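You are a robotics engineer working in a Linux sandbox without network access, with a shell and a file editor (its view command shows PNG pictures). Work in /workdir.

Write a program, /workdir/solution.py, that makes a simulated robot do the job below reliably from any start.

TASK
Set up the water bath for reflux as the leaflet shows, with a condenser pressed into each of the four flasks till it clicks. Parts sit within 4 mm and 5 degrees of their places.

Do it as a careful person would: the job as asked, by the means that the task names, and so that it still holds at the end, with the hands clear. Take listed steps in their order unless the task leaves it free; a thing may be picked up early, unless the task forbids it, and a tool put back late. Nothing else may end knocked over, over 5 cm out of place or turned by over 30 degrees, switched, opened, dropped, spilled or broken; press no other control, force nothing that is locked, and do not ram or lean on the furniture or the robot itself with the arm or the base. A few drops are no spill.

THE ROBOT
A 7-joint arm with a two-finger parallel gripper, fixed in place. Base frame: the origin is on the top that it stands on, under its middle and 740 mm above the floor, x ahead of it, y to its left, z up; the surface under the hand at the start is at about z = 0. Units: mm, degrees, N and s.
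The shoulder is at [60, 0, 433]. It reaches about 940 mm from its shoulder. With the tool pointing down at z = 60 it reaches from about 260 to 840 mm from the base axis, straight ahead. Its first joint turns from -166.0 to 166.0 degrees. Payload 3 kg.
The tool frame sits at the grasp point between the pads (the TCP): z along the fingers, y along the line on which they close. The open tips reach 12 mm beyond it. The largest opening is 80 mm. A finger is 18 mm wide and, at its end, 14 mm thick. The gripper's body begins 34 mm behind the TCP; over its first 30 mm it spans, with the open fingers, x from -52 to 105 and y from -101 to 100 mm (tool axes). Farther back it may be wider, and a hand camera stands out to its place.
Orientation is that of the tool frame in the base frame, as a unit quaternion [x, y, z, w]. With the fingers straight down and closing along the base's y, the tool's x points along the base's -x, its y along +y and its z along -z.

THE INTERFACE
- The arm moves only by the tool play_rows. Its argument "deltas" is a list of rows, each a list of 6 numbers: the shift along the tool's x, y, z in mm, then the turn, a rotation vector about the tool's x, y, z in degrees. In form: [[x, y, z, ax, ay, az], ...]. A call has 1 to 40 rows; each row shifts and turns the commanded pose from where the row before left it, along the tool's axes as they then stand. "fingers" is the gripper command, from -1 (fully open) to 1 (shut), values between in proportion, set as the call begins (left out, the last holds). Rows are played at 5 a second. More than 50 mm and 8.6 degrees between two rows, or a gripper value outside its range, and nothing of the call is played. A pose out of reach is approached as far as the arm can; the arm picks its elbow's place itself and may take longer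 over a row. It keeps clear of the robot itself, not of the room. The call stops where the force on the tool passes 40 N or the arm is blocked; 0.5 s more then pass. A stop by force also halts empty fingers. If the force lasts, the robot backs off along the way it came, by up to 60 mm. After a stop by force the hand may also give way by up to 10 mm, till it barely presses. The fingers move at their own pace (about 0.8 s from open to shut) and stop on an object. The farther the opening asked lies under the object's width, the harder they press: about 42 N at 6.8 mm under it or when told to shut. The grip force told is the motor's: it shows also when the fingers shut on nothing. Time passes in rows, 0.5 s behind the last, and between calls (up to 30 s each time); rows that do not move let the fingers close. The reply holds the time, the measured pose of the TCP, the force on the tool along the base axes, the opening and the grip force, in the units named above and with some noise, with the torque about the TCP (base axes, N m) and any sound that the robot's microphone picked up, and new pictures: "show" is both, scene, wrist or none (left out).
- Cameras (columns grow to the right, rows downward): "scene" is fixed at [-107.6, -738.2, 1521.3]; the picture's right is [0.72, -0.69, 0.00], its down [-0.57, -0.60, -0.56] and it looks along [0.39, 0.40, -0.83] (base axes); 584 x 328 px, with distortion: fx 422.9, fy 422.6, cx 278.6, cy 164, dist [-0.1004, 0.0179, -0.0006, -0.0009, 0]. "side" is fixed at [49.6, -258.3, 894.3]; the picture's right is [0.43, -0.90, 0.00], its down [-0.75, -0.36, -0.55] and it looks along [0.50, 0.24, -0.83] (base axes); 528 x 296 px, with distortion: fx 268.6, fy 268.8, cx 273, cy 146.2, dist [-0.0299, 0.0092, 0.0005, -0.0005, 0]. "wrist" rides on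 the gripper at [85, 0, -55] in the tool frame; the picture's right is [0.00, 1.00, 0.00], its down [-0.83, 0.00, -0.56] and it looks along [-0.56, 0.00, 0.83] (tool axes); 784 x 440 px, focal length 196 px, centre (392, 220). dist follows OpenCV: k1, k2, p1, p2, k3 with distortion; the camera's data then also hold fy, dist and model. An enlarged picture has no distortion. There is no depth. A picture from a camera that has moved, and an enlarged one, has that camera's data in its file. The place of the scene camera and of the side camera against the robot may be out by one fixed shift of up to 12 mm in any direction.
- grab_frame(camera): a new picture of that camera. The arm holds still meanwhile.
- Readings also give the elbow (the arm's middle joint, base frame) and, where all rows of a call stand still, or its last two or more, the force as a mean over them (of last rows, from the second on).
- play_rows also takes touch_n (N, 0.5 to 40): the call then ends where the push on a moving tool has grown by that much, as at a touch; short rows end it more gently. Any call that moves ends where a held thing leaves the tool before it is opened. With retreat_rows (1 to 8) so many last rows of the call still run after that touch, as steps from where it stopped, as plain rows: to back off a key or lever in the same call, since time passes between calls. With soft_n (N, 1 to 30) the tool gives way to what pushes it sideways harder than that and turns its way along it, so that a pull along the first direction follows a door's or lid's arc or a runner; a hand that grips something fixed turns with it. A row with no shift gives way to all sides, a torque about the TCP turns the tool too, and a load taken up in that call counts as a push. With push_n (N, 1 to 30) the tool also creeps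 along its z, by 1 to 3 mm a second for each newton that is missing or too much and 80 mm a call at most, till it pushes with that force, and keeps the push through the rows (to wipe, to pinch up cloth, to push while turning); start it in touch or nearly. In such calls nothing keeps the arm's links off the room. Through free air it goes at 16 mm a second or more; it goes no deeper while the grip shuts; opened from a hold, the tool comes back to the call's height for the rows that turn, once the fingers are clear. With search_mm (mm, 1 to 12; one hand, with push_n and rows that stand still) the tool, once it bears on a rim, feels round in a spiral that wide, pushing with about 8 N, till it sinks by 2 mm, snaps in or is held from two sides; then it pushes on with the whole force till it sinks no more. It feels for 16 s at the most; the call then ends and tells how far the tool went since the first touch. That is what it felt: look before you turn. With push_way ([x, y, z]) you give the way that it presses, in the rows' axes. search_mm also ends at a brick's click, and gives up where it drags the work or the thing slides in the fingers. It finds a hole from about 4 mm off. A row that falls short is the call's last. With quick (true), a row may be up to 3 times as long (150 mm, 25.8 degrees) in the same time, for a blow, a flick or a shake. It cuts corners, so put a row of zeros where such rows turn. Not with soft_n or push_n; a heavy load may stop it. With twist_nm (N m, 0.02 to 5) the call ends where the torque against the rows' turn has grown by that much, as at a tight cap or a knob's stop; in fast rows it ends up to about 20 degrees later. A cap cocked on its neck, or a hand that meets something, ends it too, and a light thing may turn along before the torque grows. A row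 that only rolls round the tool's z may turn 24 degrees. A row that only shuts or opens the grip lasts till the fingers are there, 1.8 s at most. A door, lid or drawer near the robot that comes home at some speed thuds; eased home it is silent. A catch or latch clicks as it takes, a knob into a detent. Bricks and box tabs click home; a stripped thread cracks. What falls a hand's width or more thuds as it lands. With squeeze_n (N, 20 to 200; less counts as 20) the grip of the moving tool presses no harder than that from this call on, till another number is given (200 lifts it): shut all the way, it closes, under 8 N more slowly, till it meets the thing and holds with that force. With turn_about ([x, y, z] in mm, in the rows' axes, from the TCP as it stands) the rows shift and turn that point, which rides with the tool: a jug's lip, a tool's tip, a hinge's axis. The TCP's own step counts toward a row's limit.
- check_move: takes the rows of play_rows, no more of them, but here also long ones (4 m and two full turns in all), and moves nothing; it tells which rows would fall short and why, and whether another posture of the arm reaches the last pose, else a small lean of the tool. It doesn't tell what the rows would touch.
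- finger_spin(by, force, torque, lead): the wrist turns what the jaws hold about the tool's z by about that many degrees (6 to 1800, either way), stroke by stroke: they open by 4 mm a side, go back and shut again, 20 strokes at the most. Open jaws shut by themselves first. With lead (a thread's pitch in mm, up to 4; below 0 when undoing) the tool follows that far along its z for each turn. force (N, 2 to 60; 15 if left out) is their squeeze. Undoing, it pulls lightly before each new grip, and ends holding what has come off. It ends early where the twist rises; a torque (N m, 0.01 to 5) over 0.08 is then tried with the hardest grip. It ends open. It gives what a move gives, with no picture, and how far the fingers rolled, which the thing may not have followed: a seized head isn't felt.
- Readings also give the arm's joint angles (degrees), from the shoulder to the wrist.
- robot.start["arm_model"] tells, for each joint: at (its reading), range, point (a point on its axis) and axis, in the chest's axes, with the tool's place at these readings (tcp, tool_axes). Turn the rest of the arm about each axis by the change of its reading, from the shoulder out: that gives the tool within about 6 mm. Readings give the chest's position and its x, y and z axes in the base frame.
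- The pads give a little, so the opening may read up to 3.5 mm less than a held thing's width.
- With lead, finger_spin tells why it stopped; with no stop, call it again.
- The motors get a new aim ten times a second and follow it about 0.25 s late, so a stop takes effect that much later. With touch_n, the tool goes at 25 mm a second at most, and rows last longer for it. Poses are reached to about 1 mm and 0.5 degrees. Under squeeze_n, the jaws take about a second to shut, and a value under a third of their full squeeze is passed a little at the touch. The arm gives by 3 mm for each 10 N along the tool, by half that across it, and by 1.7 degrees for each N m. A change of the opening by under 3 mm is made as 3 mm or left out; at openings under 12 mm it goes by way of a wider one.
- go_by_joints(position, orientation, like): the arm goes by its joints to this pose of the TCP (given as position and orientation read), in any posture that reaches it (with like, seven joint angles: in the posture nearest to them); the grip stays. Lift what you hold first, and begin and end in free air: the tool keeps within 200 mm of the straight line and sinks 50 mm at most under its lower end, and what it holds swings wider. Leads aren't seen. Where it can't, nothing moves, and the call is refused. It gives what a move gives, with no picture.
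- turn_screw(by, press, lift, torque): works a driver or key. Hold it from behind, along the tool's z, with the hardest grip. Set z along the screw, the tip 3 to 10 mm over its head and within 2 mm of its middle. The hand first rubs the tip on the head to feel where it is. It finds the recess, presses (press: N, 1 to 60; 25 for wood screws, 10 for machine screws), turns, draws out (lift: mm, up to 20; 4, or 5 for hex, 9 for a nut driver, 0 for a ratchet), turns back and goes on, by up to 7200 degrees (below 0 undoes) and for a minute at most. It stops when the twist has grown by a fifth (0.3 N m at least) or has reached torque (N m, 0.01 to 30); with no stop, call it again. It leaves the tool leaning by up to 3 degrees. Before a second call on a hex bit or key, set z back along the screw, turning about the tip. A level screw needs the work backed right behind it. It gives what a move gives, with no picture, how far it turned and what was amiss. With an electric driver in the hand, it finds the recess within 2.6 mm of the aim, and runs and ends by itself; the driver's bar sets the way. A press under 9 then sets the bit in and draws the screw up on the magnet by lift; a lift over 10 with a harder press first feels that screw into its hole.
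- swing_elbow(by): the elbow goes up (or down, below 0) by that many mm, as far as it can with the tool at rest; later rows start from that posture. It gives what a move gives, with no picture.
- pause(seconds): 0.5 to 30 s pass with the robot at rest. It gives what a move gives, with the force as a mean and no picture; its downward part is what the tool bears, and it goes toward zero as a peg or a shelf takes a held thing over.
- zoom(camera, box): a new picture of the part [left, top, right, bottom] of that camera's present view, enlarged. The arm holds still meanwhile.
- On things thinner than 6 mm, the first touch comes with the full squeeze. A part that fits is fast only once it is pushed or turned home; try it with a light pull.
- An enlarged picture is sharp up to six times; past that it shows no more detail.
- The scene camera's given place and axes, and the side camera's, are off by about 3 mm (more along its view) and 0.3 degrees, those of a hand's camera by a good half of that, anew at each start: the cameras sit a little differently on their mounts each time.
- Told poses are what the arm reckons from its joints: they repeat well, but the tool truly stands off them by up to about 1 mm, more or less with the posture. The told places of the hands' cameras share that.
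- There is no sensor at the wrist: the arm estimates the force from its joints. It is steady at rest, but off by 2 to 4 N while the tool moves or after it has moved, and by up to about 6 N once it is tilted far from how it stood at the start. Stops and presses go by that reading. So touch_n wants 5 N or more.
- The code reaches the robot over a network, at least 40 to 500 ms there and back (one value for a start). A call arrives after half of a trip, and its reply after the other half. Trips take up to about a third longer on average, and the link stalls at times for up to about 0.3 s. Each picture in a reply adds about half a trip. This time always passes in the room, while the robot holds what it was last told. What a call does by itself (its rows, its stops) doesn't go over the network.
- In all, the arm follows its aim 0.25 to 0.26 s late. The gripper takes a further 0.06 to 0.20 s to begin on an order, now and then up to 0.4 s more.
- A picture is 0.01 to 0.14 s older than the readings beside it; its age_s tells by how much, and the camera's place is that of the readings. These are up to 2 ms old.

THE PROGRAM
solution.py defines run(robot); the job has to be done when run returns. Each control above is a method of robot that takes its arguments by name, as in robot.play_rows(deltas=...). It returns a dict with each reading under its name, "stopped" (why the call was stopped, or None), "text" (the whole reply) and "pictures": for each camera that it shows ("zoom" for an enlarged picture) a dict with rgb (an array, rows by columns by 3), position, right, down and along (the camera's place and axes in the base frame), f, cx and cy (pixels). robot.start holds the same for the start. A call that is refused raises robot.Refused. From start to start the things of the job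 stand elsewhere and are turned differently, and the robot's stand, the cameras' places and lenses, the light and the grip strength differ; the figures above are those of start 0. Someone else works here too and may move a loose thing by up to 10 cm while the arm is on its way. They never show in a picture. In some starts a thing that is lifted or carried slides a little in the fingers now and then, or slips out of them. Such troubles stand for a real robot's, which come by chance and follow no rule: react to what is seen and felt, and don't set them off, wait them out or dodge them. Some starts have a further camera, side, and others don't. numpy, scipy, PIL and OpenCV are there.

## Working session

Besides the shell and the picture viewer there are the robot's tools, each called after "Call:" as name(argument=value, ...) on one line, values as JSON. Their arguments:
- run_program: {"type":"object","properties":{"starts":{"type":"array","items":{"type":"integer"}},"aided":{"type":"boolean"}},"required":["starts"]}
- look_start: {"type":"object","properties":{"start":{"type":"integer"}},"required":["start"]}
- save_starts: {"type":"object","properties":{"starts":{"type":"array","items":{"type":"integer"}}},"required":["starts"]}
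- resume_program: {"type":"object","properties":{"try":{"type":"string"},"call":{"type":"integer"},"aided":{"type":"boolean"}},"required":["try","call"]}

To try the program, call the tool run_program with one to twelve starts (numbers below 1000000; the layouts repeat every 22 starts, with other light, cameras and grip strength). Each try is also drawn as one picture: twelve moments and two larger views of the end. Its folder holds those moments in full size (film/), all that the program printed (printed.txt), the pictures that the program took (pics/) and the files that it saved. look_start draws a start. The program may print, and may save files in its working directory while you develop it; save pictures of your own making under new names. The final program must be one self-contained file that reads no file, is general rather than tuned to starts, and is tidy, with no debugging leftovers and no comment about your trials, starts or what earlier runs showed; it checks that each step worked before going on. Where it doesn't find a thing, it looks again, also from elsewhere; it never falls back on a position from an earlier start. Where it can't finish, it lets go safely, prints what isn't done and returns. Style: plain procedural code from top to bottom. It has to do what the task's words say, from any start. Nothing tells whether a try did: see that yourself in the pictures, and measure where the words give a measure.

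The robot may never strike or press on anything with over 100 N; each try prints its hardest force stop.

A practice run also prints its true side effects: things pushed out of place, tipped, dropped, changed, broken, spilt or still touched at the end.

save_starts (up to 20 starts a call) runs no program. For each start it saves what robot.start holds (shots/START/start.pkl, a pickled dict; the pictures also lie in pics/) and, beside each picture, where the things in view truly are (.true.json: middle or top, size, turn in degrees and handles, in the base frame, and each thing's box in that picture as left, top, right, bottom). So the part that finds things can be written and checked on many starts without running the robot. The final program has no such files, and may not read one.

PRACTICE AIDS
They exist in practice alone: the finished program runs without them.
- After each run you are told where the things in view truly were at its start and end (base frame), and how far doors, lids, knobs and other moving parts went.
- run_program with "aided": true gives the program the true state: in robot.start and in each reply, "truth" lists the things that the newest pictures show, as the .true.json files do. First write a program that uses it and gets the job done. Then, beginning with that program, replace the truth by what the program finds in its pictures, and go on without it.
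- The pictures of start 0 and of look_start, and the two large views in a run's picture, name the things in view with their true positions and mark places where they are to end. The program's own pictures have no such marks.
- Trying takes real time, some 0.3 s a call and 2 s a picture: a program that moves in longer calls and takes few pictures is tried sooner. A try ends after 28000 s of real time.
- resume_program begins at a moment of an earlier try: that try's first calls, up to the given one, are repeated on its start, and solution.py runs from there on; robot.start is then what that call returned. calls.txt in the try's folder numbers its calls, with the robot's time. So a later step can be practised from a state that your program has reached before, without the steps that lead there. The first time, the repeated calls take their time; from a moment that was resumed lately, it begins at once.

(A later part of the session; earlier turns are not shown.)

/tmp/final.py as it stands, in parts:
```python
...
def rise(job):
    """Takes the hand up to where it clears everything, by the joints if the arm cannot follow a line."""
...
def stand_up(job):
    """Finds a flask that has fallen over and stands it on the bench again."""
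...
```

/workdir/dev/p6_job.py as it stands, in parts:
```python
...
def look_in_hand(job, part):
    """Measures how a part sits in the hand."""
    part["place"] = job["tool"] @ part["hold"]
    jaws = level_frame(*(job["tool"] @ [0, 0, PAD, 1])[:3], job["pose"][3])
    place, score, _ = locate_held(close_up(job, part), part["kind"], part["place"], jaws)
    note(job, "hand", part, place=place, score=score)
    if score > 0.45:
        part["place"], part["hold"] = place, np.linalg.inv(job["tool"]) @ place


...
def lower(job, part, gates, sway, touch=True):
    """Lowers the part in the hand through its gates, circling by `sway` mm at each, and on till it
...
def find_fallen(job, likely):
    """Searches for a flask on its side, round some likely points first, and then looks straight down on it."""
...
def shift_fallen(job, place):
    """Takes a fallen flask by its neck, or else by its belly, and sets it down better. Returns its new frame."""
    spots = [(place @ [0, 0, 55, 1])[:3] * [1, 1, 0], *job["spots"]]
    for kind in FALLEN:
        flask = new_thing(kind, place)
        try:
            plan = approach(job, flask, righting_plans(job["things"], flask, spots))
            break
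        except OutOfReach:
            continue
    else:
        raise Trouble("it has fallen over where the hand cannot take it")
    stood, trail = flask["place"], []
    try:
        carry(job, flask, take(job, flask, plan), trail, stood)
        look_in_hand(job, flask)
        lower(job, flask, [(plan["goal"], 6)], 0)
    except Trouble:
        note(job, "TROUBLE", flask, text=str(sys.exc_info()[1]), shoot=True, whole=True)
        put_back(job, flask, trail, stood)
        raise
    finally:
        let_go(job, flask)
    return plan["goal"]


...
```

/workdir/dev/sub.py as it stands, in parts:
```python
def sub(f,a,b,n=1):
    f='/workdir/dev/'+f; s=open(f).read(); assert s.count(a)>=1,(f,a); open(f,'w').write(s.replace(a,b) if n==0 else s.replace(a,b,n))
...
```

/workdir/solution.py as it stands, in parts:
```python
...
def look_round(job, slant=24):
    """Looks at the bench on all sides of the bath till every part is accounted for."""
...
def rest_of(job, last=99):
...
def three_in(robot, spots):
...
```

```bash
cd /workdir && cut -c1-230 runs/029_start103/log.txt | head -80
```

```text
 24  403s bath [509.6, 129.8, 0.0] -0.15 agree=0.95 blue=0.09 mount=[-2.28, 0.53, 4.61] bloom=0.51
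 27  411s stock ho0 ra0 co1 fl0 ri1
 30  417s stock ho1 ra0 co1 fl0 ri4
 33  421s stock ho1 ra0 co1 fl0 ri4
 36  426s stock ho1 ra0 co1 fl0 ri4
 39  430s stock ho1 ra0 co1 fl0 ri4
 42  436s stock ho1 ra0 co1 fl0 ri4
 45  440s stock ho1 ra0 co1 fl0 ri4
 48  447s stock ho1 ra0 co1 fl0 ri4
 51  454s stock ho1 ra0 co1 fl0 ri4
 54  461s stock ho1 ra0 co1 fl0 ri4
 54  461s fallen [939.1, 151.6, 32.0] 78.99 score=0.32 shown=0.57
 54  461s fallen [834.0, -165.8, 32.0] 29.83 score=0.18 shown=1.0
 54  461s fallen [761.0, -161.1, 32.0] 72.38 score=0.22 shown=0.63
 54  461s fallen [1162.8, -188.0, 32.0] 35.60 score=0.13 shown=0.96
 54  461s fallen [1088.2, -225.6, 32.0] -24.32 score=0.09 shown=1.0
 54  461s fallen [1176.0, -252.7, 32.0] 151.09 score=0.03 shown=0.98
 54  461s fallen [992.4, -285.5, 32.0] -92.92 score=0.03 shown=1.0
 54  461s fallen [773.5, -290.3, 32.0] 161.60 score=0.02 shown=0.96
 54  461s fallen [822.8, -277.6, 32.0] -163.86 score=0.02 shown=1.0
 57  477s stock ho1 ra0 co1 fl0 ri4
 57  477s fallen [654.4, 23.9, 32.0] 160.42 score=0.81 shown=0.57
 57  477s fallen [728.7, 206.3, 32.0] -107.93 score=0.35 shown=0.56
 57  477s fallen [729.6, -171.6, 32.0] -23.61 score=0.2 shown=0.95
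 57  477s fallen [921.3, 160.8, 32.0] 81.42 score=0.33 shown=0.55
 57  477s fallen [1005.8, 302.2, 32.0] 5.85 score=0.29 shown=0.61
 57  477s fallen [1041.6, -173.2, 32.0] -46.79 score=0.17 shown=1.0
 57  477s fallen [945.5, 183.3, 32.0] -30.35 score=0.23 shown=0.37
 57  477s fallen [827.0, -189.5, 32.0] 27.76 score=0.07 shown=1.0
 57  477s fallen [902.7, -188.0, 32.0] -61.72 score=0.05 shown=1.0
 60  494s stock ho1 ra0 co1 fl0 ri4
 60  494s fallen [654.6, 24.4, 32.0] 160.07 score=0.69 shown=0.85
 63  510s stock ho1 ra0 co1 fl0 ri4
 63  510s fallen [654.8, 23.5, 32.0] 159.80 score=0.76 shown=1.0
 63  510s plan grip=[70.0, 0.0, 95.0, 0.0] want=[-7.0, 5.0, 0.0, 117.0, 0.0, 58.0, -76.0]
 67  539s hover neck true[637, -27, 23] tilt100 err[-1.7, -1.5, 0.4] yawerr 6.1 lean 81.0 moved[-0.7, -1.1, 0.0] score=0.75
 70  545s grip neck true[637, -27, 23] tilt100 err[-1.7, -1.6, 0.5] yawerr 6.2 lean 80.9 gap 27.5 F[1.0, 1.0, 1.0] lag[0.0, 0.0, 0.0]
 74  549s hand neck true[636, -26, 213] tilt100 err[-6.1, -1.0, -7.6] yawerr 13.2 lean 88.0 moved[-4.8, 1.4, -7.6] score=0.92
 78  559s hand neck true[213, 238, 91] tilt100 err[5.8, -10.1, 4.0] yawerr 20.3 lean 74.9 moved[3.0, -4.7, 11.5] score=0.98
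 79  564s entry neck lean 71.8 togoal[0.1, -0.4, 15.1] gap 27.5 F[0.0, 1.0, 0.0] lag[0.0, -0.2, -1.2]
 81  565s down neck true[210, 250, 26] tilt103 err[2.9, -11.1, 3.8] yawerr 22.1 lean 71.2 togoal[-0.1, -0.2, 15.4] gap 27.5 F[1.0, 1.0, -1.0] lag[0.0, 0.0, 0.0] text=TOUCH sway=0.0
 87  575s stock ho1 ra0 co1 fl0 ri4
 87  575s fallen [157.8, 251.0, 32.0] -100.09 score=0.78 shown=1.0
 90  593s stock ho1 ra0 co1 fl0 ri4
 90  593s fallen [157.5, 246.2, 32.0] -97.60 score=0.83 shown=1.0
 90  593s plan grip=[-8.0, -42.0, 87.0, 0.0] want=[4.0, -26.0, 28.0, 147.0, 33.0, 95.0, 24.0]
 94  621s hover neck true[211, 240, 23] tilt100 err[-0.3, -0.3, 0.4] yawerr 15.2 lean 81.0 moved[-0.6, 0.7, 0.0] score=0.82
 97  626s grip neck true[211, 240, 23] tilt100 err[-0.3, -0.3, 0.4] yawerr 15.2 lean 81.0 gap 27.7 F[2.0, 2.0, 0.0] lag[0.6, -0.3, -0.2]
101  630s hand neck true[211, 240, 195] tilt100 err[-0.8, -0.2, -1.7] yawerr 15.0 lean 84.3 moved[0.1, 0.0, -2.0] score=0.76
105  641s hand neck true[216, 238, 111] tilt1 err[-1.8, -0.3, -1.1] yawerr -58.3 lean 3.2 moved[-0.1, -0.0, 0.0] score=0.61
106  646s entry neck lean 0.3 togoal[-0.3, -0.3, 16.1] gap 27.7 F[1.0, 2.0, -0.0] lag[1.0, -0.1, -0.2]
109  649s down neck true[217, 238, 57] tilt5 err[-1.5, -0.0, -0.6] yawerr -58.1 lean 0.4 togoal[0.9, 0.0, 1.4] gap 27.7 F[1.0, 1.0, 1.0] lag[0.0, 0.0, 0.0] text=TOUCH sway=0.0
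115  657s stock ho1 ra0 co1 fl1 ri4
115  657s plan grip=[56.0, -14.0, 89.0, 0.0] want=[56.0, -36.0, 0.0, 157.0, 0.0, 74.0, 0.0]
119  667s hover flask true[220, 238, 55] tilt0 err[-1.1, 0.2, 0.0] lean 0.0 moved[-0.7, -0.2, 0.0] score=0.87
122  672s grip flask true[220, 238, 55] tilt0 err[-1.1, 0.2, -0.0] lean 0.0 gap 28.8 F[1.0, 2.0, 0.0] lag[1.0, 0.1, -0.0]
126  676s hand flask true[219, 238, 187] tilt0 err[-1.4, -0.3, -0.5] lean 0.0 moved[-0.5, 0.1, -0.1] score=0.73
128  680s hand flask true[466, 86, 189] tilt1 err[-1.6, -0.0, -0.5] lean 0.3 moved[-0.2, 0.3, -0.1] score=0.77
129  680s sight rack true[510, 129, 62] tilt0 err[0.1, 0.1, -0.0] yawerr -0.1 lean 0.0 moved[0.4, -0.7, 0.0] score=0.94 shown=0.37
130  683s entry flask lean 0.3 togoal[0.3, 0.1, 18.1] gap 28.8 F[1.0, 2.0, -1.0] lag[0.2, -0.1, -0.5]
134  687s down flask true[467, 86, 85] tilt0 err[-1.2, -0.2, -0.4] lean 0.3 togoal[0.3, 0.4, -0.4] gap 28.8 F[2.0, 1.0, 2.0] lag[0.0, 0.0, 0.0] text=TOUCH sway=0.0
137  690s after flask true[467, 85, 85] tilt0 err[-1.3, 0.3, -0.0] lean 0.0 moved[-0.4, -0.7, 0.0] togoal[0.2, -0.7, 0.0] score=0.79
```

```bash
cd /workdir && cat dev/log.py dev/build.sh dev/final.py dev/sub.py; tail -3 solution.py
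```

```text
# ---- development only
import pickle, sys, time, traceback
NAMES = {'condenser': 'air condenser', 'cover': 'bath cover', 'thermometer': 'bath thermometer', 'ring': 'cover ring', 'rack': 'flask rack', 'flask': 'reflux flask', 'holder': 'condenser holder', 'neck': 'reflux flask', 'belly': 'reflux flask'}
LOG = []
OUT = open('log.txt', 'w')
STATE = None


class Spy:
    def __init__(self, robot):
        self.robot, self.start, self.Refused, self.truth, self.raw, self.n = robot, robot.start, robot.Refused, None, None, 0

    def __getattr__(self, name):
        def call(**kw):
            r = getattr(self.robot, name)(**kw)
            self.n += 1
            if r.get('pictures'):
                self.truth = r.get('truth')
                self.raw = dict(list(r['pictures'].values())[0])
            if r.get('stopped') and 'as much as was asked' not in r['stopped']:
                print('   stop:', self.n, name, r['stopped'][:250], file=OUT)
            for line in r['text'].split('\n'):
                if 'sound' in line.lower() or 'heard' in line.lower():
                    print('   ', self.n, line[:150], file=OUT)
            return r
        return call


def note(job, label, part=None, shoot=False, whole=False, **info):
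    spy = job['robot']
    if label == 'check' and info['text'] is None:
        return
    if shoot and (spy.truth or spy.start.get('truth')) is not None:
        p = part['place'] if 'place' not in info else info['place']
        snap(job, None if whole else carry_points(p, part_points(part['kind']) * [1.3, 1.3, 1] - [0, 0, 15]))
    else:
        shoot = False
    s = '%3d %4.0fs %s' % (spy.n, job['reply']['time'], label)
    truth = spy.truth['things'] if isinstance(spy.truth, dict) else spy.truth
    if part is not None:
        s += ' ' + part['kind']
        top = SOLIDS[part['kind']][-1][5] / 2
        mid = (info.get('place', part['place']) @ [0, 0, top, 1])[:3]
        near = [t for t in truth or [] if t['name'] == NAMES[part['kind']]]
        if near and (shoot or label in ('hand', 'hover', 'after', 'sight', 'grip')):
            t = min(near, key=lambda t: np.linalg.norm(mid - t['centre']))
            s += ' true%s tilt%s err%s' % (np.round(t['centre']).astype(int).tolist(), t['tilt'], (mid - t['centre']).round(1).tolist())
            if part['kind'] not in ROUND:
                s += ' yawerr %.1f' % wrap(yaw_of(info.get('place', part['place'])) - t['yaw'], 180)
        if 'place' in info:
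            s += ' lean %.1f' % lean_of(info['place'])
            if label in ('hand', 'hover', 'after', 'sight'):
                s += ' moved%s' % (mid - (part['place'] @ [0, 0, top, 1])[:3]).round(1).tolist()
        if 'goal' in info:
            s += ' togoal%s' % (info['place'][:3, 3] - info['goal'][:3, 3]).round(1).tolist()
        if label in ('grip', 'down', 'press', 'entry', 'set', 'TROUBLE'):
            s += ' gap %.1f F%s lag%s' % (job['reply']['finger_gap'], np.round(job['reply']['contact_force'], 0).tolist(), (job['tool'][:3, 3] - job['aim'][:3, 3]).round(1).tolist())
    elif label == 'stock':
        s += ' ' + ' '.join('%s%d' % (k[:2], len(things_of(job, k, False))) for k in LOOSE)
    elif 'place' in info:
        s += ' %s %.2f' % (info['place'][:3, 3].round(1).tolist(), yaw_of(info['place']))
    for k, v in info.items():
        if k not in ('place', 'goal', 'centre', 'half', 'height') and v is not None:
            s += ' %s=%s' % (k, ('TOUCH' if 'as much as was asked' in v else v) if isinstance(v, str) else np.round(np.asarray(v, float), 2 if np.size(v) < 4 else 0).tolist())
    print(s, file=OUT, flush=True)
    if label == 'TROUBLE' and part is None:
        print(s[:110])
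    raw = dict(spy.raw or {})
    if label in ('hover', 'hand', 'after', 'stock', 'sight') or shoot:
        raw['rgb'] = cv2.imencode('.png', raw['rgb'][..., ::-1])[1]
    else:
        raw = None
    LOG.append(dict({k: v for k, v in info.items() if k not in ("mount", "bloom")}, label=label, n=spy.n, raw=raw, truth=truth, part=part and dict(part), things=[dict(t) for t in job['things']], reply={k: v for k, v in job['reply'].items() if k != 'pictures'},
                    **{k: job[k] for k in ('tool', 'aim', 'pose', 'mount', 'bloom', 'white', 'joints')}))


plain_run = run
MODE = None


def fresh(robot):
    spy = Spy(robot)
    first = spy.grab_frame(camera='wrist')['pictures']['wrist']
    job = {"robot": spy, "mount": np.eye(4), "bloom": 0.6, "white": white_of(first["rgb"]), "clicks": 0, "things": [], "spots": []}
    job["lens"] = develop(first, job["white"])
    heed(job, spy.pause(seconds=0.5))
    job["pose"], job["aim"] = true_pose(job), job["tool"]
    glide(job, [at_height(job["pose"], max(HIGH, job['pose'][2]))], fingers=-1)
    find_bath(job)
    return job


def rest_of(job, last=99):
    seats = sorted(SEATS, key=lambda seat: -radius_of(carry_points(job["bath"], [(*seat, 0)])[0]))
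    for kind, count in STEPS[:last]:
        spots = seats if count == 4 else [PORT if kind == "thermometer" else (0, 0)]
        for spot in spots[len(things_of(job, kind, True)):]:
            install(job, kind, job["bath"] @ level_frame(*spot, SEATING[kind]["foot"]))
    rise(job)


def three_in(robot, spots):
    job = fresh(robot)
    seats = sorted(SEATS, key=lambda seat: -radius_of(carry_points(job["bath"], [(*seat, 0)])[0]))
    for kind, spot in [('rack', (0, 0))] + [('flask', s) for s in seats[:3]]:
        home = job["bath"] @ level_frame(*spot, SEATING[kind]["foot"])
        job['things'].append(new_thing(kind, home, home=home, done=True))
    job['spots'] = [np.array([*s, 0.0]) for s in spots]
    return job


def run(robot):
    try:
        if STATE:
            job = dict(pickle.loads(bytes.fromhex(STATE)), robot=Spy(robot), clicks=0)
            job.setdefault('spots', [])
            job['robot'].n = job['n']
            job['lens']['hidden'] = np.zeros((440, 784), np.uint8)
            heed(job, robot.start)
            rest_of(job)
        elif MODE:
            MODE(robot)
        else:
            plain_run(Spy(robot))
    except Exception:
        print(traceback.format_exc())
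    pickle.dump(LOG, open('log.pkl', 'wb'))
cd /workdir/dev; cat p1_base.py p2_vision.py p3_arm.py p3b_plan.py p4_move.py p5_stock.py p6_job.py log.py > ../solution.py; python3 -m pyflakes ../solution.py 2>/dev/null || python3 -m py_compile ../solution.py
import re, ast, collections, sys
src = "".join(open(f"/workdir/dev/{p}.py").read() for p in "p1_base p2_vision p3_arm p3b_plan p4_move p5_stock p6_job".split())
src = "".join(l for l in src.splitlines(True) if not re.match(r"\s*note\(", l))
src = re.sub(r"\n{4,}", "\n\n\n", src).rstrip() + "\n"
tree = ast.parse(src)
loads = collections.Counter(n.id for n in ast.walk(tree) if isinstance(n, ast.Name) and isinstance(n.ctx, ast.Load))
for node in tree.body:
    names = [node.name] if isinstance(node, (ast.FunctionDef, ast.ClassDef)) else [t.id for t in getattr(node, "targets", []) if isinstance(t, ast.Name)]
    for n in names:
        if not loads[n] and n != "run": print("unused top-level", n)
    if isinstance(node, ast.FunctionDef):
        used = {n.id for n in ast.walk(node) if isinstance(n, ast.Name) and isinstance(n.ctx, ast.Load)}
        stored = {n.id for n in ast.walk(node) if isinstance(n, ast.Name) and isinstance(n.ctx, ast.Store)} | {a.arg for a in node.args.args} | {h.name for h in ast.walk(node) if isinstance(h, ast.ExceptHandler) and h.name}
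        for n in stored - used - {"_"}: print("unused local", node.name, n)
import builtins
defined = {n.id for n in ast.walk(tree) if isinstance(n, ast.Name) and isinstance(n.ctx, ast.Store)} | {n.name for n in ast.walk(tree) if isinstance(n, (ast.FunctionDef, ast.ClassDef, ast.ExceptHandler))} | {a.arg for a in ast.walk(tree) if isinstance(a, ast.arg)} | set(dir(builtins)) | {"np", "cv2", "Rotation"}
print("undefined:", set(loads) - defined)
for i, l in enumerate(src.splitlines(), 1):
    if len(l) > 120: print(i, len(l), l.strip()[:100])
out = sys.argv[1] if len(sys.argv) > 1 else "/workdir/solution.py"
open(out, "w").write(src)
print(len(src.splitlines()), "lines")
def sub(f,a,b,n=1):
    f='/workdir/dev/'+f; s=open(f).read(); assert s.count(a)>=1,(f,a); open(f,'w').write(s.replace(a,b) if n==0 else s.replace(a,b,n))
def between(f,a,b,new):
    f='/workdir/dev/'+f; s=open(f).read(); i=s.index(a); j=s.index(b,i); open(f,'w').write(s[:i]+new+s[j:])
        print(traceback.format_exc())
    pickle.dump(LOG, open('log.pkl', 'wb'))
MODE = lambda robot: rest_of(three_in(robot, [(215,238),(669,74),(763,62),(894,57),(927,-53)]), 2)
```

```bash
cd /workdir && python3 - <<'E'
import sys; sys.path.insert(0,'dev')
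from sub import *
sub('p6_job.py','''    """Measures how a part sits in the hand."""
    part["place"] = job["tool"] @ part["hold"]
''','''    """Measures how a part sits in the hand. A fallen flask shows too little of itself for that."""
    part["place"] = job["tool"] @ part["hold"]
    if part["kind"] in FALLEN:
        return
''')
sub('p6_job.py','''        look_in_hand(job, flask)
        lower(job, flask, [(plan["goal"], 6)], 0)
''','''        lower(job, flask, [(plan["goal"], 6)], 0)
''')
E
sh dev/build.sh && cat >> solution.py <<'E'
def MODE(robot):
    global FALLEN
    job = three_in(robot, [(215,238),(763,62),(894,57),(927,-53),(669,74)])
    look_round(job)
    FALLEN = ("belly", "neck")
    shift_fallen(job, find_fallen(job, job["spots"][::-1]))
    FALLEN = ("neck", "belly")
    rest_of(job, 2)
E
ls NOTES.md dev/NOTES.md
```

```text
NOTES.mdls: cannot access 'dev/NOTES.md': No such file or directory
```

Call:
resume_program(try="028_start103", call=204, aided=true)

```text
start 103: the program ran to its end; ended at 769 s after 169 calls; force stops 0; side effects: none; picture: runs/030_start103/film.png
truly, at the start (base frame, mm): flask rack middle [215.0, 238.0, 36.0], turned -4.0 degrees; bath cover middle [268.0, -2.0, 18.0], turned 6.0 degrees; reflux flask middle [669.0, 74.0, 55.0], turned -177.0 degrees; cover ring middle [461.0, -48.0, 12.0], turned 179.0 degrees; reflux flask middle [763.0, 62.0, 55.0], turned -175.0 degrees; cover ring middle [573.0, -32.0, 12.0], turned 174.0 degrees; reflux flask middle [894.0, 57.0, 55.0], turned 158.0 degrees; cover ring middle [680.0, -62.0, 12.0], turned 179.0 degrees; reflux flask middle [927.0, -53.0, 55.0], turned 161.0 degrees; cover ring middle [775.0, -59.0, 12.0], turned 179.0 degrees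; bath thermometer middle [937.0, 182.0, 101.0], turned 167.0 degrees; air condenser middle [738.0, 230.0, 124.0], turned 167.0 degrees; air condenser middle [787.0, 218.0, 124.0], turned 167.0 degrees; air condenser middle [835.0, 207.0, 124.0], turned 167.0 degrees; air condenser middle [884.0, 195.0, 124.0], turned 167.0 degrees; leaflet middle [558.0, 441.0, 133.0], turned 3.0 degrees
truly, at the end (base frame, mm): flask rack middle [510.0, 129.0, 62.0], turned 0.0 degrees; bath cover middle [268.0, -2.0, 18.0], turned 6.0 degrees; reflux flask middle [466.0, 87.0, 85.0], turned 79.0 degrees; cover ring middle [461.0, -48.0, 12.0], turned 179.0 degrees; reflux flask middle [553.0, 174.0, 85.0], turned -175.0 degrees; cover ring middle [578.0, -34.0, 12.0], turned 174.0 degrees; reflux flask middle [555.0, 86.0, 85.0], turned 28.0 degrees; cover ring middle [678.0, -63.0, 12.0], turned 179.0 degrees; reflux flask middle [466.0, 174.0, 85.0], turned -110.0 degrees; cover ring middle [775.0, -59.0, 12.0], turned 179.0 degrees; bath thermometer middle [937.0, 182.0, 101.0], turned 167.0 degrees; air condenser middle [738.0, 230.0, 124.0], turned 167.0 degrees; air condenser middle [787.0, 218.0, 124.0], turned 167.0 degrees; air condenser middle [835.0, 207.0, 124.0], turned 167.0 degrees; air condenser middle [884.0, 195.0, 124.0], turned 167.0 degrees
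```

```bash
cd /workdir && grep -v "stock\|fallen.*score=0\.[0-4]" runs/030_start103/log.txt | cut -c1-230; cat runs/030_start103/printed.txt
```

```text
 24  403s bath [509.7, 129.8, 0.0] -0.11 agree=0.97 blue=0.08 mount=[-2.56, 0.22, 4.39] bloom=0.49
 54  461s fallen [654.0, 23.8, 32.0] 160.28 score=0.62 shown=1.0
 57  476s fallen [654.4, 23.7, 32.0] 160.11 score=0.77 shown=1.0
 57  476s plan grip=[70.0, 0.0, 95.0, 0.0] want=[-7.0, 5.0, -0.0, 117.0, 0.0, 58.0, -77.0]
 61  507s hover neck true[637, -27, 23] tilt100 err[-1.8, -2.2, 0.4] yawerr 6.1 lean 81.0 moved[-0.7, -1.9, 0.0] score=0.74
 64  512s grip neck true[637, -27, 23] tilt100 err[-0.9, -2.4, 0.4] yawerr 6.0 lean 81.1 gap 27.5 F[2.0, -1.0, 3.0] lag[1.3, 0.3, 1.3]
 70  524s entry neck lean 81.0 togoal[-0.2, -0.6, 16.3] gap 27.5 F[1.0, 1.0, -0.0] lag[0.7, 0.5, -0.5]
 73  528s down neck true[213, 239, 23] tilt100 err[2.8, -0.4, 0.4] yawerr 6.1 lean 80.9 togoal[0.5, 0.5, 0.1] gap 27.5 F[1.0, 2.0, -0.0] lag[0.0, 0.0, 0.0] text=TOUCH sway=0.0
106  586s fallen [519.4, 178.6, 32.0] -89.62 score=0.75 shown=0.19
106  586s fallen [454.9, 162.4, 32.0] 10.23 score=0.7 shown=0.12
115  634s fallen [539.9, 161.3, 32.0] -31.48 score=0.85 shown=0.15
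118  649s fallen [160.0, 221.5, 32.0] -83.15 score=0.81 shown=1.0
121  668s fallen [159.4, 222.4, 32.0] -84.12 score=0.75 shown=1.0
121  668s plan grip=[6.0, -42.0, 87.0, 0.0] want=[9.0, -21.0, 26.0, 143.0, 25.0, 96.0, 18.0]
125  698s hover neck true[213, 229, 23] tilt100 err[-0.6, -0.6, 0.4] yawerr 14.7 lean 81.0 moved[-1.1, 0.4, 0.0] score=0.79
128  702s grip neck true[213, 229, 23] tilt100 err[-0.6, -0.5, 0.4] yawerr 14.7 lean 81.0 gap 27.7 F[0.0, 2.0, 1.0] lag[0.4, 0.3, -0.1]
136  721s entry neck lean 0.1 togoal[-0.6, 0.3, 15.7] gap 27.7 F[0.0, 2.0, 0.0] lag[0.5, 1.0, -0.5]
140  725s down neck true[214, 227, 55] tilt1 err[-0.4, 0.4, -0.7] yawerr -56.2 lean 0.1 togoal[0.2, -0.7, -0.7] gap 27.7 F[1.0, 1.0, 1.0] lag[0.0, 0.0, 0.0] text=TOUCH sway=0.0
146  734s plan grip=[233.0, 19.0, 89.0, 0.0] want=[55.0, -35.0, -0.0, 155.0, 1.0, 79.0, -178.0]
150  742s hover flask true[214, 227, 55] tilt0 err[0.5, 0.7, 0.0] lean 0.0 moved[0.6, 0.4, 0.0] score=0.93
153  747s grip flask true[214, 227, 55] tilt0 err[0.4, 0.8, 0.0] lean 0.0 gap 28.1 F[1.0, 2.0, 2.0] lag[0.5, 0.2, -0.3]
157  751s hand flask true[214, 227, 187] tilt0 err[0.5, 0.4, -0.6] lean 0.1 moved[-0.1, 0.1, -0.4] score=0.74
159  755s hand flask true[465, 86, 189] tilt0 err[0.2, -0.1, -0.9] lean 0.1 moved[-0.5, 0.1, -0.5] score=0.82
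160  755s sight rack true[510, 129, 62] tilt0 err[-0.7, 0.0, 0.0] yawerr -0.1 lean 0.0 moved[-0.4, -0.8, 0.0] score=0.87 shown=0.4
161  759s entry flask lean 0.3 togoal[0.2, -0.2, 18.5] gap 28.1 F[2.0, 0.0, -1.0] lag[0.4, -0.0, 0.3]
165  763s down flask true[466, 86, 85] tilt0 err[-0.0, 0.2, -1.3] lean 0.3 togoal[0.5, 0.5, -1.3] gap 28.1 F[2.0, 1.0, -1.0] lag[0.0, 0.0, 0.0] text=TOUCH sway=0.0
168  766s after flask true[466, 87, 85] tilt0 err[-0.2, -0.7, -0.0] lean 0.0 moved[-0.1, 0.4, 0.0] togoal[0.2, 0.4, 0.0] score=0.86
```

```bash
cd /workdir && cat dev/k7.py; export OMP_NUM_THREADS=1 OPENBLAS_NUM_THREADS=1; timeout 500 python3 dev/k7.py real
```

```text
exec(open('/workdir/dev/q1.py').read())
def solve(rest,place,spots):
    out=''
    for step in range(3):
        for kind in FALLEN:
            t=time.time(); fl=dict(kind=kind,place=place)
            p=next(righting_plans(rest,fl,[(place@[0,0,55,1])[:3]*[1,1,0]]+spots),None); t=time.time()-t
            if p: break
        else: return out+' NONE(%.0fs)'%t
        e=p['across'][-1]
        out+=' %s y%.0f t%.0f h%.0f -> r%.0f y%.0f t%.0f %s(%.0fs);'%(kind,p['start'][3]-bearing(p['start']),p['start'][4],p['grip'][2],radius_of(e),e[3]-bearing(e),e[4],'UP' if lean_of(p['goal'])<45 else 'lie',t)
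        place=p['goal']
        if lean_of(place)<45: return out
    return out+' LOOP'
def scene(n):
    bath,th=world(n)
    spots=[t['place'][:3,3]*[1,1,0] for t in th if t['kind'] in('flask','rack')]
    rest=[t for t in th if t['kind'] not in('flask','rack')]+[dict(kind='flask',place=bath@level_frame(*s,30)) for s in SEATS[:3]]
    return th,rest,spots
if sys.argv[1]=='real':
    for n,c,y in ((103%22,(637,-27),160),(105%22,(152,-381),-69)):
        th,rest,spots=scene(n)
        print(n,solve(rest,lying(level_frame(*c,0,y)@level_frame(0,-44,0)),spots),flush=True)
else:
  rng=np.random.default_rng(int(sys.argv[1])); pts=part_points('flask')
  for trial in range(int(sys.argv[2])):
    n=rng.integers(22); th,rest,spots=scene(n)
    fl=[t for t in th if t['kind']=='flask']; f=fl[rng.integers(4)]; S=solids_of(rest)[1:]
    while 1:
        p=f['place']@level_frame(0,0,0,rng.uniform(0,360))@level_frame(rng.normal()*20,rng.uniform(-20,50),0)
        if clearance(carry_points(lying(p),pts)[None],S)[0]>0: break
    roll=rng.normal()*30
    for a in range(int(abs(roll))):
        q=p@level_frame(0,195,0,np.sign(roll))@level_frame(0,-195,0)
        if clearance(carry_points(lying(q),pts)[None],S)[0]<-2: break
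        p=q
    if radius_of(p[:3,3])>880: continue
    print(n,'r%.0f'%radius_of(p[:3,3]),solve(rest,lying(p),spots),flush=True)
15  neck y77 t0 h95 -> r308 y129 t0 lie(17s); neck y-52 t-42 h87 -> r286 y135 t57 UP(13s);
17  NONE(0s)
```

```bash
cd /workdir && export OMP_NUM_THREADS=1 OPENBLAS_NUM_THREADS=1; (timeout 540 python3 dev/k7.py 11 60 > /tmp/k7a.txt 2>&1 &); timeout 540 python3 dev/k7.py 12 60 > /tmp/k7b.txt 2>&1; sleep 2; cat /tmp/k7a.txt /tmp/k7b.txt | cut -c1-170
```

```text
2 r633  NONE(0s)
19 r760  neck y-62 t14 h87 -> r747 y119 t14 lie(22s); neck y-61 t28 h87 -> r736 y-105 t-71 UP(11s);
18 r722  NONE(15s)
19 r810  NONE(0s)
15 r758  neck y84 t0 h87 -> r742 y-124 t0 lie(20s); neck y-124 t-49 h87 -> r286 y155 t50 UP(12s);
4 r863  neck y-34 t28 h95 -> r741 y-105 t-71 UP(10s);
17 r299  neck y-82 t-14 h87 -> r243 y55 t-14 lie(17s); neck y54 t-49 h87 -> r825 y55 t50 UP(11s);
11 r404  neck y116 t-49 h87 -> r355 y175 t50 UP(9s);
14 r600  neck y-47 t-42 h87 -> r724 y75 t57 UP(11s);
16 r615  NONE(0s)
5 r862  NONE(0s)
4 r756  NONE(16s)
8 r853  NONE(0s)
16 r729  neck y167 t-7 h87 -> r716 y-121 t-7 lie(18s); neck y-120 t-49 h87 -> r278 y155 t50 UP(11s);
7 r619  belly y-55 t-35 h20 -> r257 y-84 t-35 lie(15s); neck y-70 t-42 h87 -> r265 y155 t57 UP(11s);
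11 r257  NONE(17s)
13 r344  neck y157 t0 h87 -> r353 y-6 t0 lie(19s); neck y-6 t-49 h87 -> r323 y175 t50 UP(13s);
2 r814  NONE(20s)
6 r870  neck y21 t35 h87 -> r717 y-105 t-64 UP(13s);
19 r744  belly y-22 t7 h20 -> r741 y81 t7 lie(22s); neck y-94 t-49 h87 -> r270 y155 t50 UP(11s);
3 r777  neck y-24 t0 h87 -> r719 y61 t0 lie(21s); neck y-119 t-49 h87 -> r270 y155 t50 UP(11s);
18 r725  neck y229 t7 h87 -> r701 y-77 t7 lie(19s); neck y-77 t-42 h87 -> r695 y95 t57 UP(11s);
17 r290  NONE(20s)
6 r757  neck y42 t28 h95 -> r717 y-105 t-71 UP(12s);
11 r335  neck y-106 t21 h87 -> r356 y-5 t-78 UP(9s);
17 r233  NONE(17s)
16 r788  NONE(0s)
21 r847  neck y43 t21 h95 -> r658 y118 t21 lie(29s); neck y-62 t-49 h87 -> r263 y155 t50 UP(11s);
6 r716  NONE(0s)
13 r412  neck y70 t-42 h95 -> r323 y175 t57 UP(10s);
10 r620  belly y121 t14 h20 -> r744 y58 t14 lie(17s); neck y-117 t-49 h87 -> r633 y135 t50 UP(11s);
18 r690  neck y77 t35 h95 -> r677 y-85 t-64 UP(9s);
7 r796  neck y-117 t-35 h87 -> r265 y155 t64 UP(12s);
17 r181  neck y28 t-42 h87 -> r244 y54 t-42 lie(25s); neck y54 t-49 h87 -> r825 y55 t50 UP(11s);
17 r375  NONE(0s)
19 r604  NONE(0s)
13 r280  belly y-1 t-28 h20 -> r288 y-8 t-28 lie(18s); neck y-6 t-49 h87 -> r323 y175 t50 UP(12s);
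2 r854  NONE(0s)
21 r816  NONE(22s)
8 r863  NONE(0s)
3 r800  NONE(0s)
13 r414  neck y-88 t-49 h87 -> r323 y175 t50 UP(13s);
9 r872  neck y20 t14 h87 -> r720 y60 t14 lie(25s); neck y-119 t-49 h87 -> r735 y55 t50 UP(11s);
7 r660  neck y-77 t-35 h87 -> r265 y155 t64 UP(12s);
12 r619  belly y120 t21 h20 -> r750 y57 t21 lie(17s); neck y-118 t-42 h87 -> r253 y155 t57 UP(12s);
16 r828  NONE(0s)
7 r608  NONE(0s)
5 r733  belly y16 t-7 h20 -> r265 y-81 t-7 lie(19s); neck y-68 t-35 h87 -> r275 y155 t64 UP(13s);
6 r689  neck y-49 t0 h87 -> r715 y-94 t0 lie(20s); neck y-93 t-49 h87 -> r717 y75 t50 UP(10s);
6 r725  NONE(0s)
9 r820  NONE(18s)
15 r787  NONE(0s)
20 r867  NONE(0s)
19 r642  NONE(0s)
10 r611  neck y-16 t-21 h95 -> r725 y55 t78 UP(14s);
16 r713  neck y18 t0 h87 -> r716 y59 t0 lie(15s); neck y-120 t-49 h87 -> r278 y155 t50 UP(12s);
1 r831  neck y-40 t21 h95 -> r741 y-105 t-78 UP(7s);
12 r861  NONE(0s)
20 r781  NONE(19s)
20 r836  neck y119 t-42 h87 -> r215 y195 t57 UP(10s);
1 r865  NONE(0s)
20 r869  NONE(0s)
14 r827  neck y-115 t-42 h95 -> r724 y75 t57 UP(11s);
21 r811  neck y116 t-35 h87 -> r263 y155 t64 UP(10s);
16 r657  NONE(18s)
7 r742  NONE(16s)
12 r789  NONE(21s)
11 r390  belly y-63 t0 h20 -> r319 y181 t0 lie(13s); neck y1 t-49 h87 -> r355 y175 t50 UP(10s);
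11 r369  neck y16 t-49 h87 -> r355 y175 t50 UP(8s);
10 r690  NONE(0s)
9 r650  NONE(0s)
15 r597  NONE(0s)
3 r801  NONE(19s)
```

```bash
cd /workdir; wc -l runs/030_start103/calls.txt; sed -n '274,286p' runs/030_start103/calls.txt | cut -c1-150; head -3 runs/030_start103/calls.txt | cut -c1-150; tail -9 solution.py
```

```text
373 runs/030_start103/calls.txt
274 524.5 s play_rows
275 525.5 s play_rows
276 527.5 s play_rows
277 527.6 s zoom
278 528.6 s play_rows
279 530.2 s play_rows
280 532.9 s play_rows
281 534.6 s go_by_joints
282 535.6 s pause
283 535.7 s zoom
284 540.4 s go_by_joints
285 541.5 s pause
286 541.6 s zoom
1 1.2 s play_rows
2 3.2 s go_by_joints
3 4.3 s pause
    pickle.dump(LOG, open('log.pkl', 'wb'))
def MODE(robot):
    global FALLEN
    job = three_in(robot, [(215,238),(763,62),(894,57),(927,-53),(669,74)])
    look_round(job)
    FALLEN = ("belly", "neck")
    shift_fallen(job, find_fallen(job, job["spots"][::-1]))
    FALLEN = ("neck", "belly")
    rest_of(job, 2)
```

```bash
cd /workdir && python3 dev/final.py dev/final_v2.py && sh dev/build.sh && cat >> solution.py <<'E'
def MODE(robot):
    global FALLEN
    job = three_in(robot, [(763,62),(894,57),(927,-53),(669,74),(215,238)])
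    look_round(job)
    FALLEN = ("belly",)
    shift_fallen(job, find_fallen(job, job["spots"][::-1]))
    rise(job)
    FALLEN = ("neck", "belly")
    stand_up(job)
    rest_of(job, 2)
E
```

```text
undefined: set()
1719 lines
```

Call:
resume_program(try="030_start103", call=280, aided=true)

```text
start 103: the program ran to its end; ended at 625 s after 54 calls; force stops 0; side effects: none; picture: runs/031_start103/film.png
truly, at the start (base frame, mm): flask rack middle [215.0, 238.0, 36.0], turned -4.0 degrees; bath cover middle [268.0, -2.0, 18.0], turned 6.0 degrees; reflux flask middle [669.0, 74.0, 55.0], turned -177.0 degrees; cover ring middle [461.0, -48.0, 12.0], turned 179.0 degrees; reflux flask middle [763.0, 62.0, 55.0], turned -175.0 degrees; cover ring middle [573.0, -32.0, 12.0], turned 174.0 degrees; reflux flask middle [894.0, 57.0, 55.0], turned 158.0 degrees; cover ring middle [680.0, -62.0, 12.0], turned 179.0 degrees; reflux flask middle [927.0, -53.0, 55.0], turned 161.0 degrees; cover ring middle [775.0, -59.0, 12.0], turned 179.0 degrees; bath thermometer middle [937.0, 182.0, 101.0], turned 167.0 degrees; air condenser middle [738.0, 230.0, 124.0], turned 167.0 degrees; air condenser middle [787.0, 218.0, 124.0], turned 167.0 degrees; air condenser middle [835.0, 207.0, 124.0], turned 167.0 degrees; air condenser middle [884.0, 195.0, 124.0], turned 167.0 degrees; leaflet middle [558.0, 441.0, 133.0], turned 3.0 degrees
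truly, at the end (base frame, mm): flask rack middle [510.0, 129.0, 62.0], turned 0.0 degrees; bath cover middle [268.0, -2.0, 18.0], turned 6.0 degrees; reflux flask middle [213.0, 229.0, 23.0], turned -99.0 degrees; cover ring middle [461.0, -48.0, 12.0], turned 179.0 degrees; reflux flask middle [553.0, 174.0, 85.0], turned -175.0 degrees; cover ring middle [578.0, -34.0, 12.0], turned 174.0 degrees; reflux flask middle [555.0, 86.0, 85.0], turned 28.0 degrees; cover ring middle [678.0, -63.0, 12.0], turned 179.0 degrees; reflux flask middle [466.0, 174.0, 85.0], turned -110.0 degrees; cover ring middle [775.0, -59.0, 12.0], turned 179.0 degrees; bath thermometer middle [937.0, 182.0, 101.0], turned 167.0 degrees; air condenser middle [738.0, 230.0, 124.0], turned 167.0 degrees; air condenser middle [787.0, 218.0, 124.0], turned 167.0 degrees; air condenser middle [835.0, 207.0, 124.0], turned 167.0 degrees; air condenser middle [884.0, 195.0, 124.0], turned 167.0 degrees; leaflet middle [558.0, 441.0, 133.0], turned 3.0 degrees
Traceback (most recent call last):
  File "solution.py", line 1862, in run
    MODE(robot)
    ~~~~^^^^^^^
  File "solution.py", line 1873, in MODE
    shift_fallen(job, find_fallen(job, job["spots"][::-1]))
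                      ~~~~~~~~~~~^^^^^^^^^^^^^^^^^^^^^^^^^
  File "solution.py", line 1622, in find_fallen
    place = fallen_near(job, point, 12)
  File "solution.py", line 1611, in fallen_near
    for place, score, shown in detect_fallen(behind_others(job, picture, None), point, 240):
                               ~~~~~~~~~~~~~^^^^^^^^^^^^^^^^^^^^^^^^^^^^^^^^^^^^^^^^^^^^^^^
  File "solution.py", line 533, in detect_fallen
    place = max((refine(picture, "neck", guess, 10) for guess in guesses), key=lambda f: f[1] * f[2])[0]
            ~~~^^^^^^^^^^^^^^^^^^^^^^^^^^^^^^^^^^^^^^^^^^^^^^^^^^^^^^^^^^^^^^^^^^^^^^^^^^^^^^^^^^^^^^
  File "solution.py", line 533, in <genexpr>
    place = max((refine(picture, "neck", guess, 10) for guess in guesses), key=lambda f: f[1] * f[2])[0]
                 ~~~~~~^^^^^^^^^^^^^^^^^^^^^^^^^^^^
  File "solution.py", line 404, in refine
    return fit(picture, kind, guess, [15, 15, 0, 0, 0, 0 if kind in ROUND else 6], span, frame(guess[:3, 3]))
  File "solution.py", line 381, in fit
    edges = find_edges(picture, kind, placed(x), width)
  File "solution.py", line 314, in find_edges
    rows = outline(kind, (np.linalg.inv(place) @ picture["camera"])[:3, 3])
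  File "solution.py", line 307, in outline
    return np.vstack(rows)
                     ^^^^
UnboundLocalError: cannot access local variable 'rows' where it is not associated with a value
```

```bash
cd /workdir && sed -i 's/FALLEN = ("belly",)/FALLEN = ("belly", "neck")/' solution.py && tail -10 solution.py
```

```text
def MODE(robot):
    global FALLEN
    job = three_in(robot, [(763,62),(894,57),(927,-53),(669,74),(215,238)])
    look_round(job)
    FALLEN = ("belly", "neck")
    shift_fallen(job, find_fallen(job, job["spots"][::-1]))
    rise(job)
    FALLEN = ("neck", "belly")
    stand_up(job)
    rest_of(job, 2)
```

Call:
resume_program(try="030_start103", call=280, aided=true)

```text
start 103: the program ran to its end; ended at 820 s after 133 calls; force stops 0; side effects: none; picture: runs/032_start103/film.png
truly, at the start (base frame, mm): flask rack middle [215.0, 238.0, 36.0], turned -4.0 degrees; bath cover middle [268.0, -2.0, 18.0], turned 6.0 degrees; reflux flask middle [669.0, 74.0, 55.0], turned -177.0 degrees; cover ring middle [461.0, -48.0, 12.0], turned 179.0 degrees; reflux flask middle [763.0, 62.0, 55.0], turned -175.0 degrees; cover ring middle [573.0, -32.0, 12.0], turned 174.0 degrees; reflux flask middle [894.0, 57.0, 55.0], turned 158.0 degrees; cover ring middle [680.0, -62.0, 12.0], turned 179.0 degrees; reflux flask middle [927.0, -53.0, 55.0], turned 161.0 degrees; cover ring middle [775.0, -59.0, 12.0], turned 179.0 degrees; bath thermometer middle [937.0, 182.0, 101.0], turned 167.0 degrees; air condenser middle [738.0, 230.0, 124.0], turned 167.0 degrees; air condenser middle [787.0, 218.0, 124.0], turned 167.0 degrees; air condenser middle [835.0, 207.0, 124.0], turned 167.0 degrees; air condenser middle [884.0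, 195.0, 124.0], turned 167.0 degrees; leaflet middle [558.0, 441.0, 133.0], turned 3.0 degrees
truly, at the end (base frame, mm): flask rack middle [510.0, 129.0, 62.0], turned 0.0 degrees; bath cover middle [268.0, -2.0, 18.0], turned 6.0 degrees; reflux flask middle [466.0, 86.0, 85.0], turned 79.0 degrees; cover ring middle [461.0, -48.0, 12.0], turned 179.0 degrees; reflux flask middle [553.0, 174.0, 85.0], turned -175.0 degrees; cover ring middle [578.0, -34.0, 12.0], turned 174.0 degrees; reflux flask middle [555.0, 86.0, 85.0], turned 28.0 degrees; cover ring middle [678.0, -63.0, 12.0], turned 179.0 degrees; reflux flask middle [466.0, 174.0, 85.0], turned -110.0 degrees; cover ring middle [775.0, -59.0, 12.0], turned 179.0 degrees; bath thermometer middle [937.0, 182.0, 101.0], turned 167.0 degrees; air condenser middle [738.0, 230.0, 124.0], turned 167.0 degrees; air condenser middle [787.0, 218.0, 124.0], turned 167.0 degrees; air condenser middle [835.0, 207.0, 124.0], turned 167.0 degrees; air condenser middle [884.0, 195.0, 124.0], turned 167.0 degrees
```

```bash
cd /workdir; grep -v "stock\|fallen.*score=0\.[0-4]" runs/032_start103/log.txt | cut -c1-210; cat runs/032_start103/printed.txt
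```

```text
 24  567s bath [509.8, 129.9, 0.0] 0.10 agree=0.95 blue=0.08 mount=[-3.22, 0.72, 4.33] bloom=0.4
 54  624s fallen [160.3, 221.3, 32.0] -82.89 score=0.81 shown=1.0
 57  644s fallen [159.4, 222.3, 32.0] -83.95 score=0.76 shown=1.0
 57  644s plan grip=[6.0, -35.0, 20.0, 0.0] want=[43.0, -34.0, 2.0, 157.0, 22.0, 87.0, 31.0]
 61  679s hover belly true[213, 229, 23] tilt100 err[-1.2, -0.9, 0.4] yawerr 15.1 lean 81.0 moved[-1.6, 0.0, 0.0] score=0.59
 64  685s grip belly true[213, 229, 23] tilt100 err[-1.2, -0.7, 0.5] yawerr 14.9 lean 81.0 gap 61.9 F[1.0, 2.0, 0.0] lag[0.7, 0.3, 0.7]
 72  696s entry belly lean 81.1 togoal[-0.3, -0.3, 16.5] gap 61.9 F[0.0, 1.0, -1.0] lag[0.6, -0.0, 0.7]
 76  699s down belly true[215, 229, 23] tilt100 err[-1.3, -0.2, 0.3] yawerr 14.3 lean 81.1 togoal[0.1, 0.3, -0.1] gap 61.9 F[1.0, 1.0, -0.0] lag[0.0, 0.0, 0.0] text=TOUCH sway=0.0
 82  707s fallen [168.1, 201.2, 32.0] -59.36 score=0.68 shown=1.0
 85  723s fallen [168.6, 201.6, 32.0] -59.14 score=0.72 shown=1.0
 85  723s plan grip=[31.0, -42.0, 87.0, 0.0] want=[49.0, -13.0, -3.0, 137.0, 10.0, 97.0, 13.0]
 89  750s hover neck true[215, 230, 23] tilt100 err[-0.3, -0.3, 0.4] yawerr 13.8 lean 81.0 moved[-0.5, 0.2, 0.0] score=0.72
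 92  756s grip neck true[215, 230, 23] tilt100 err[-0.1, -0.6, 0.4] yawerr 13.8 lean 81.0 gap 27.7 F[2.0, 2.0, 2.0] lag[0.8, -0.1, 0.6]
100  773s entry neck lean 0.3 togoal[0.7, -0.7, 16.1] gap 27.7 F[1.0, 3.0, -0.0] lag[0.9, -0.1, 0.2]
104  776s down neck true[215, 230, 55] tilt1 err[-0.2, -0.0, -0.1] yawerr -56.8 lean 0.3 togoal[-0.6, 0.2, -0.1] gap 27.7 F[1.0, 1.0, 1.0] lag[0.0, 0.0, 0.0] text=TOUCH sway=0.0
110  785s plan grip=[233.0, 19.0, 89.0, 0.0] want=[56.0, -34.0, -0.0, 155.0, 1.0, 78.0, -178.0]
114  793s hover flask true[215, 230, 55] tilt0 err[-0.1, 0.4, 0.0] lean 0.0 moved[0.1, 0.7, 0.0] score=0.92
117  798s grip flask true[215, 230, 55] tilt0 err[0.3, 0.1, -0.0] lean 0.0 gap 28.3 F[1.0, 0.0, 1.0] lag[0.7, 0.1, 0.6]
121  802s hand flask true[215, 230, 186] tilt0 err[-1.4, -0.5, -0.1] lean 0.1 moved[-0.8, -0.3, -0.7] score=0.76
123  807s hand flask true[466, 86, 189] tilt0 err[-0.2, 0.6, -0.8] lean 0.3 moved[0.1, -0.5, -0.1] score=0.95
124  807s sight rack true[510, 129, 62] tilt0 err[-0.5, 1.0, -0.0] yawerr 0.0 lean 0.0 moved[-0.3, 0.2, 0.0] score=0.87 shown=0.39
125  810s entry flask lean 0.2 togoal[0.2, 0.0, 18.2] gap 28.3 F[1.0, 2.0, 0.0] lag[0.5, 0.1, 0.8]
129  814s down flask true[466, 86, 85] tilt0 err[0.6, -0.1, -0.7] lean 0.2 togoal[0.8, -0.1, -0.7] gap 28.3 F[2.0, 0.0, 0.0] lag[0.0, 0.0, 0.0] text=TOUCH sway=0.0
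132  817s after flask true[466, 86, 85] tilt0 err[0.2, -0.3, -0.0] lean 0.0 moved[-0.3, -0.1, 0.0] togoal[0.3, -0.0, 0.0] score=0.82
```

```bash
cd /workdir && python3 dev/final.py && cmp solution.py dev/final_v2.py && grep -n "note(\|sys\.\|pickle\|open(\|truth" solution.py
```

```text
undefined: set()
1719 lines
```

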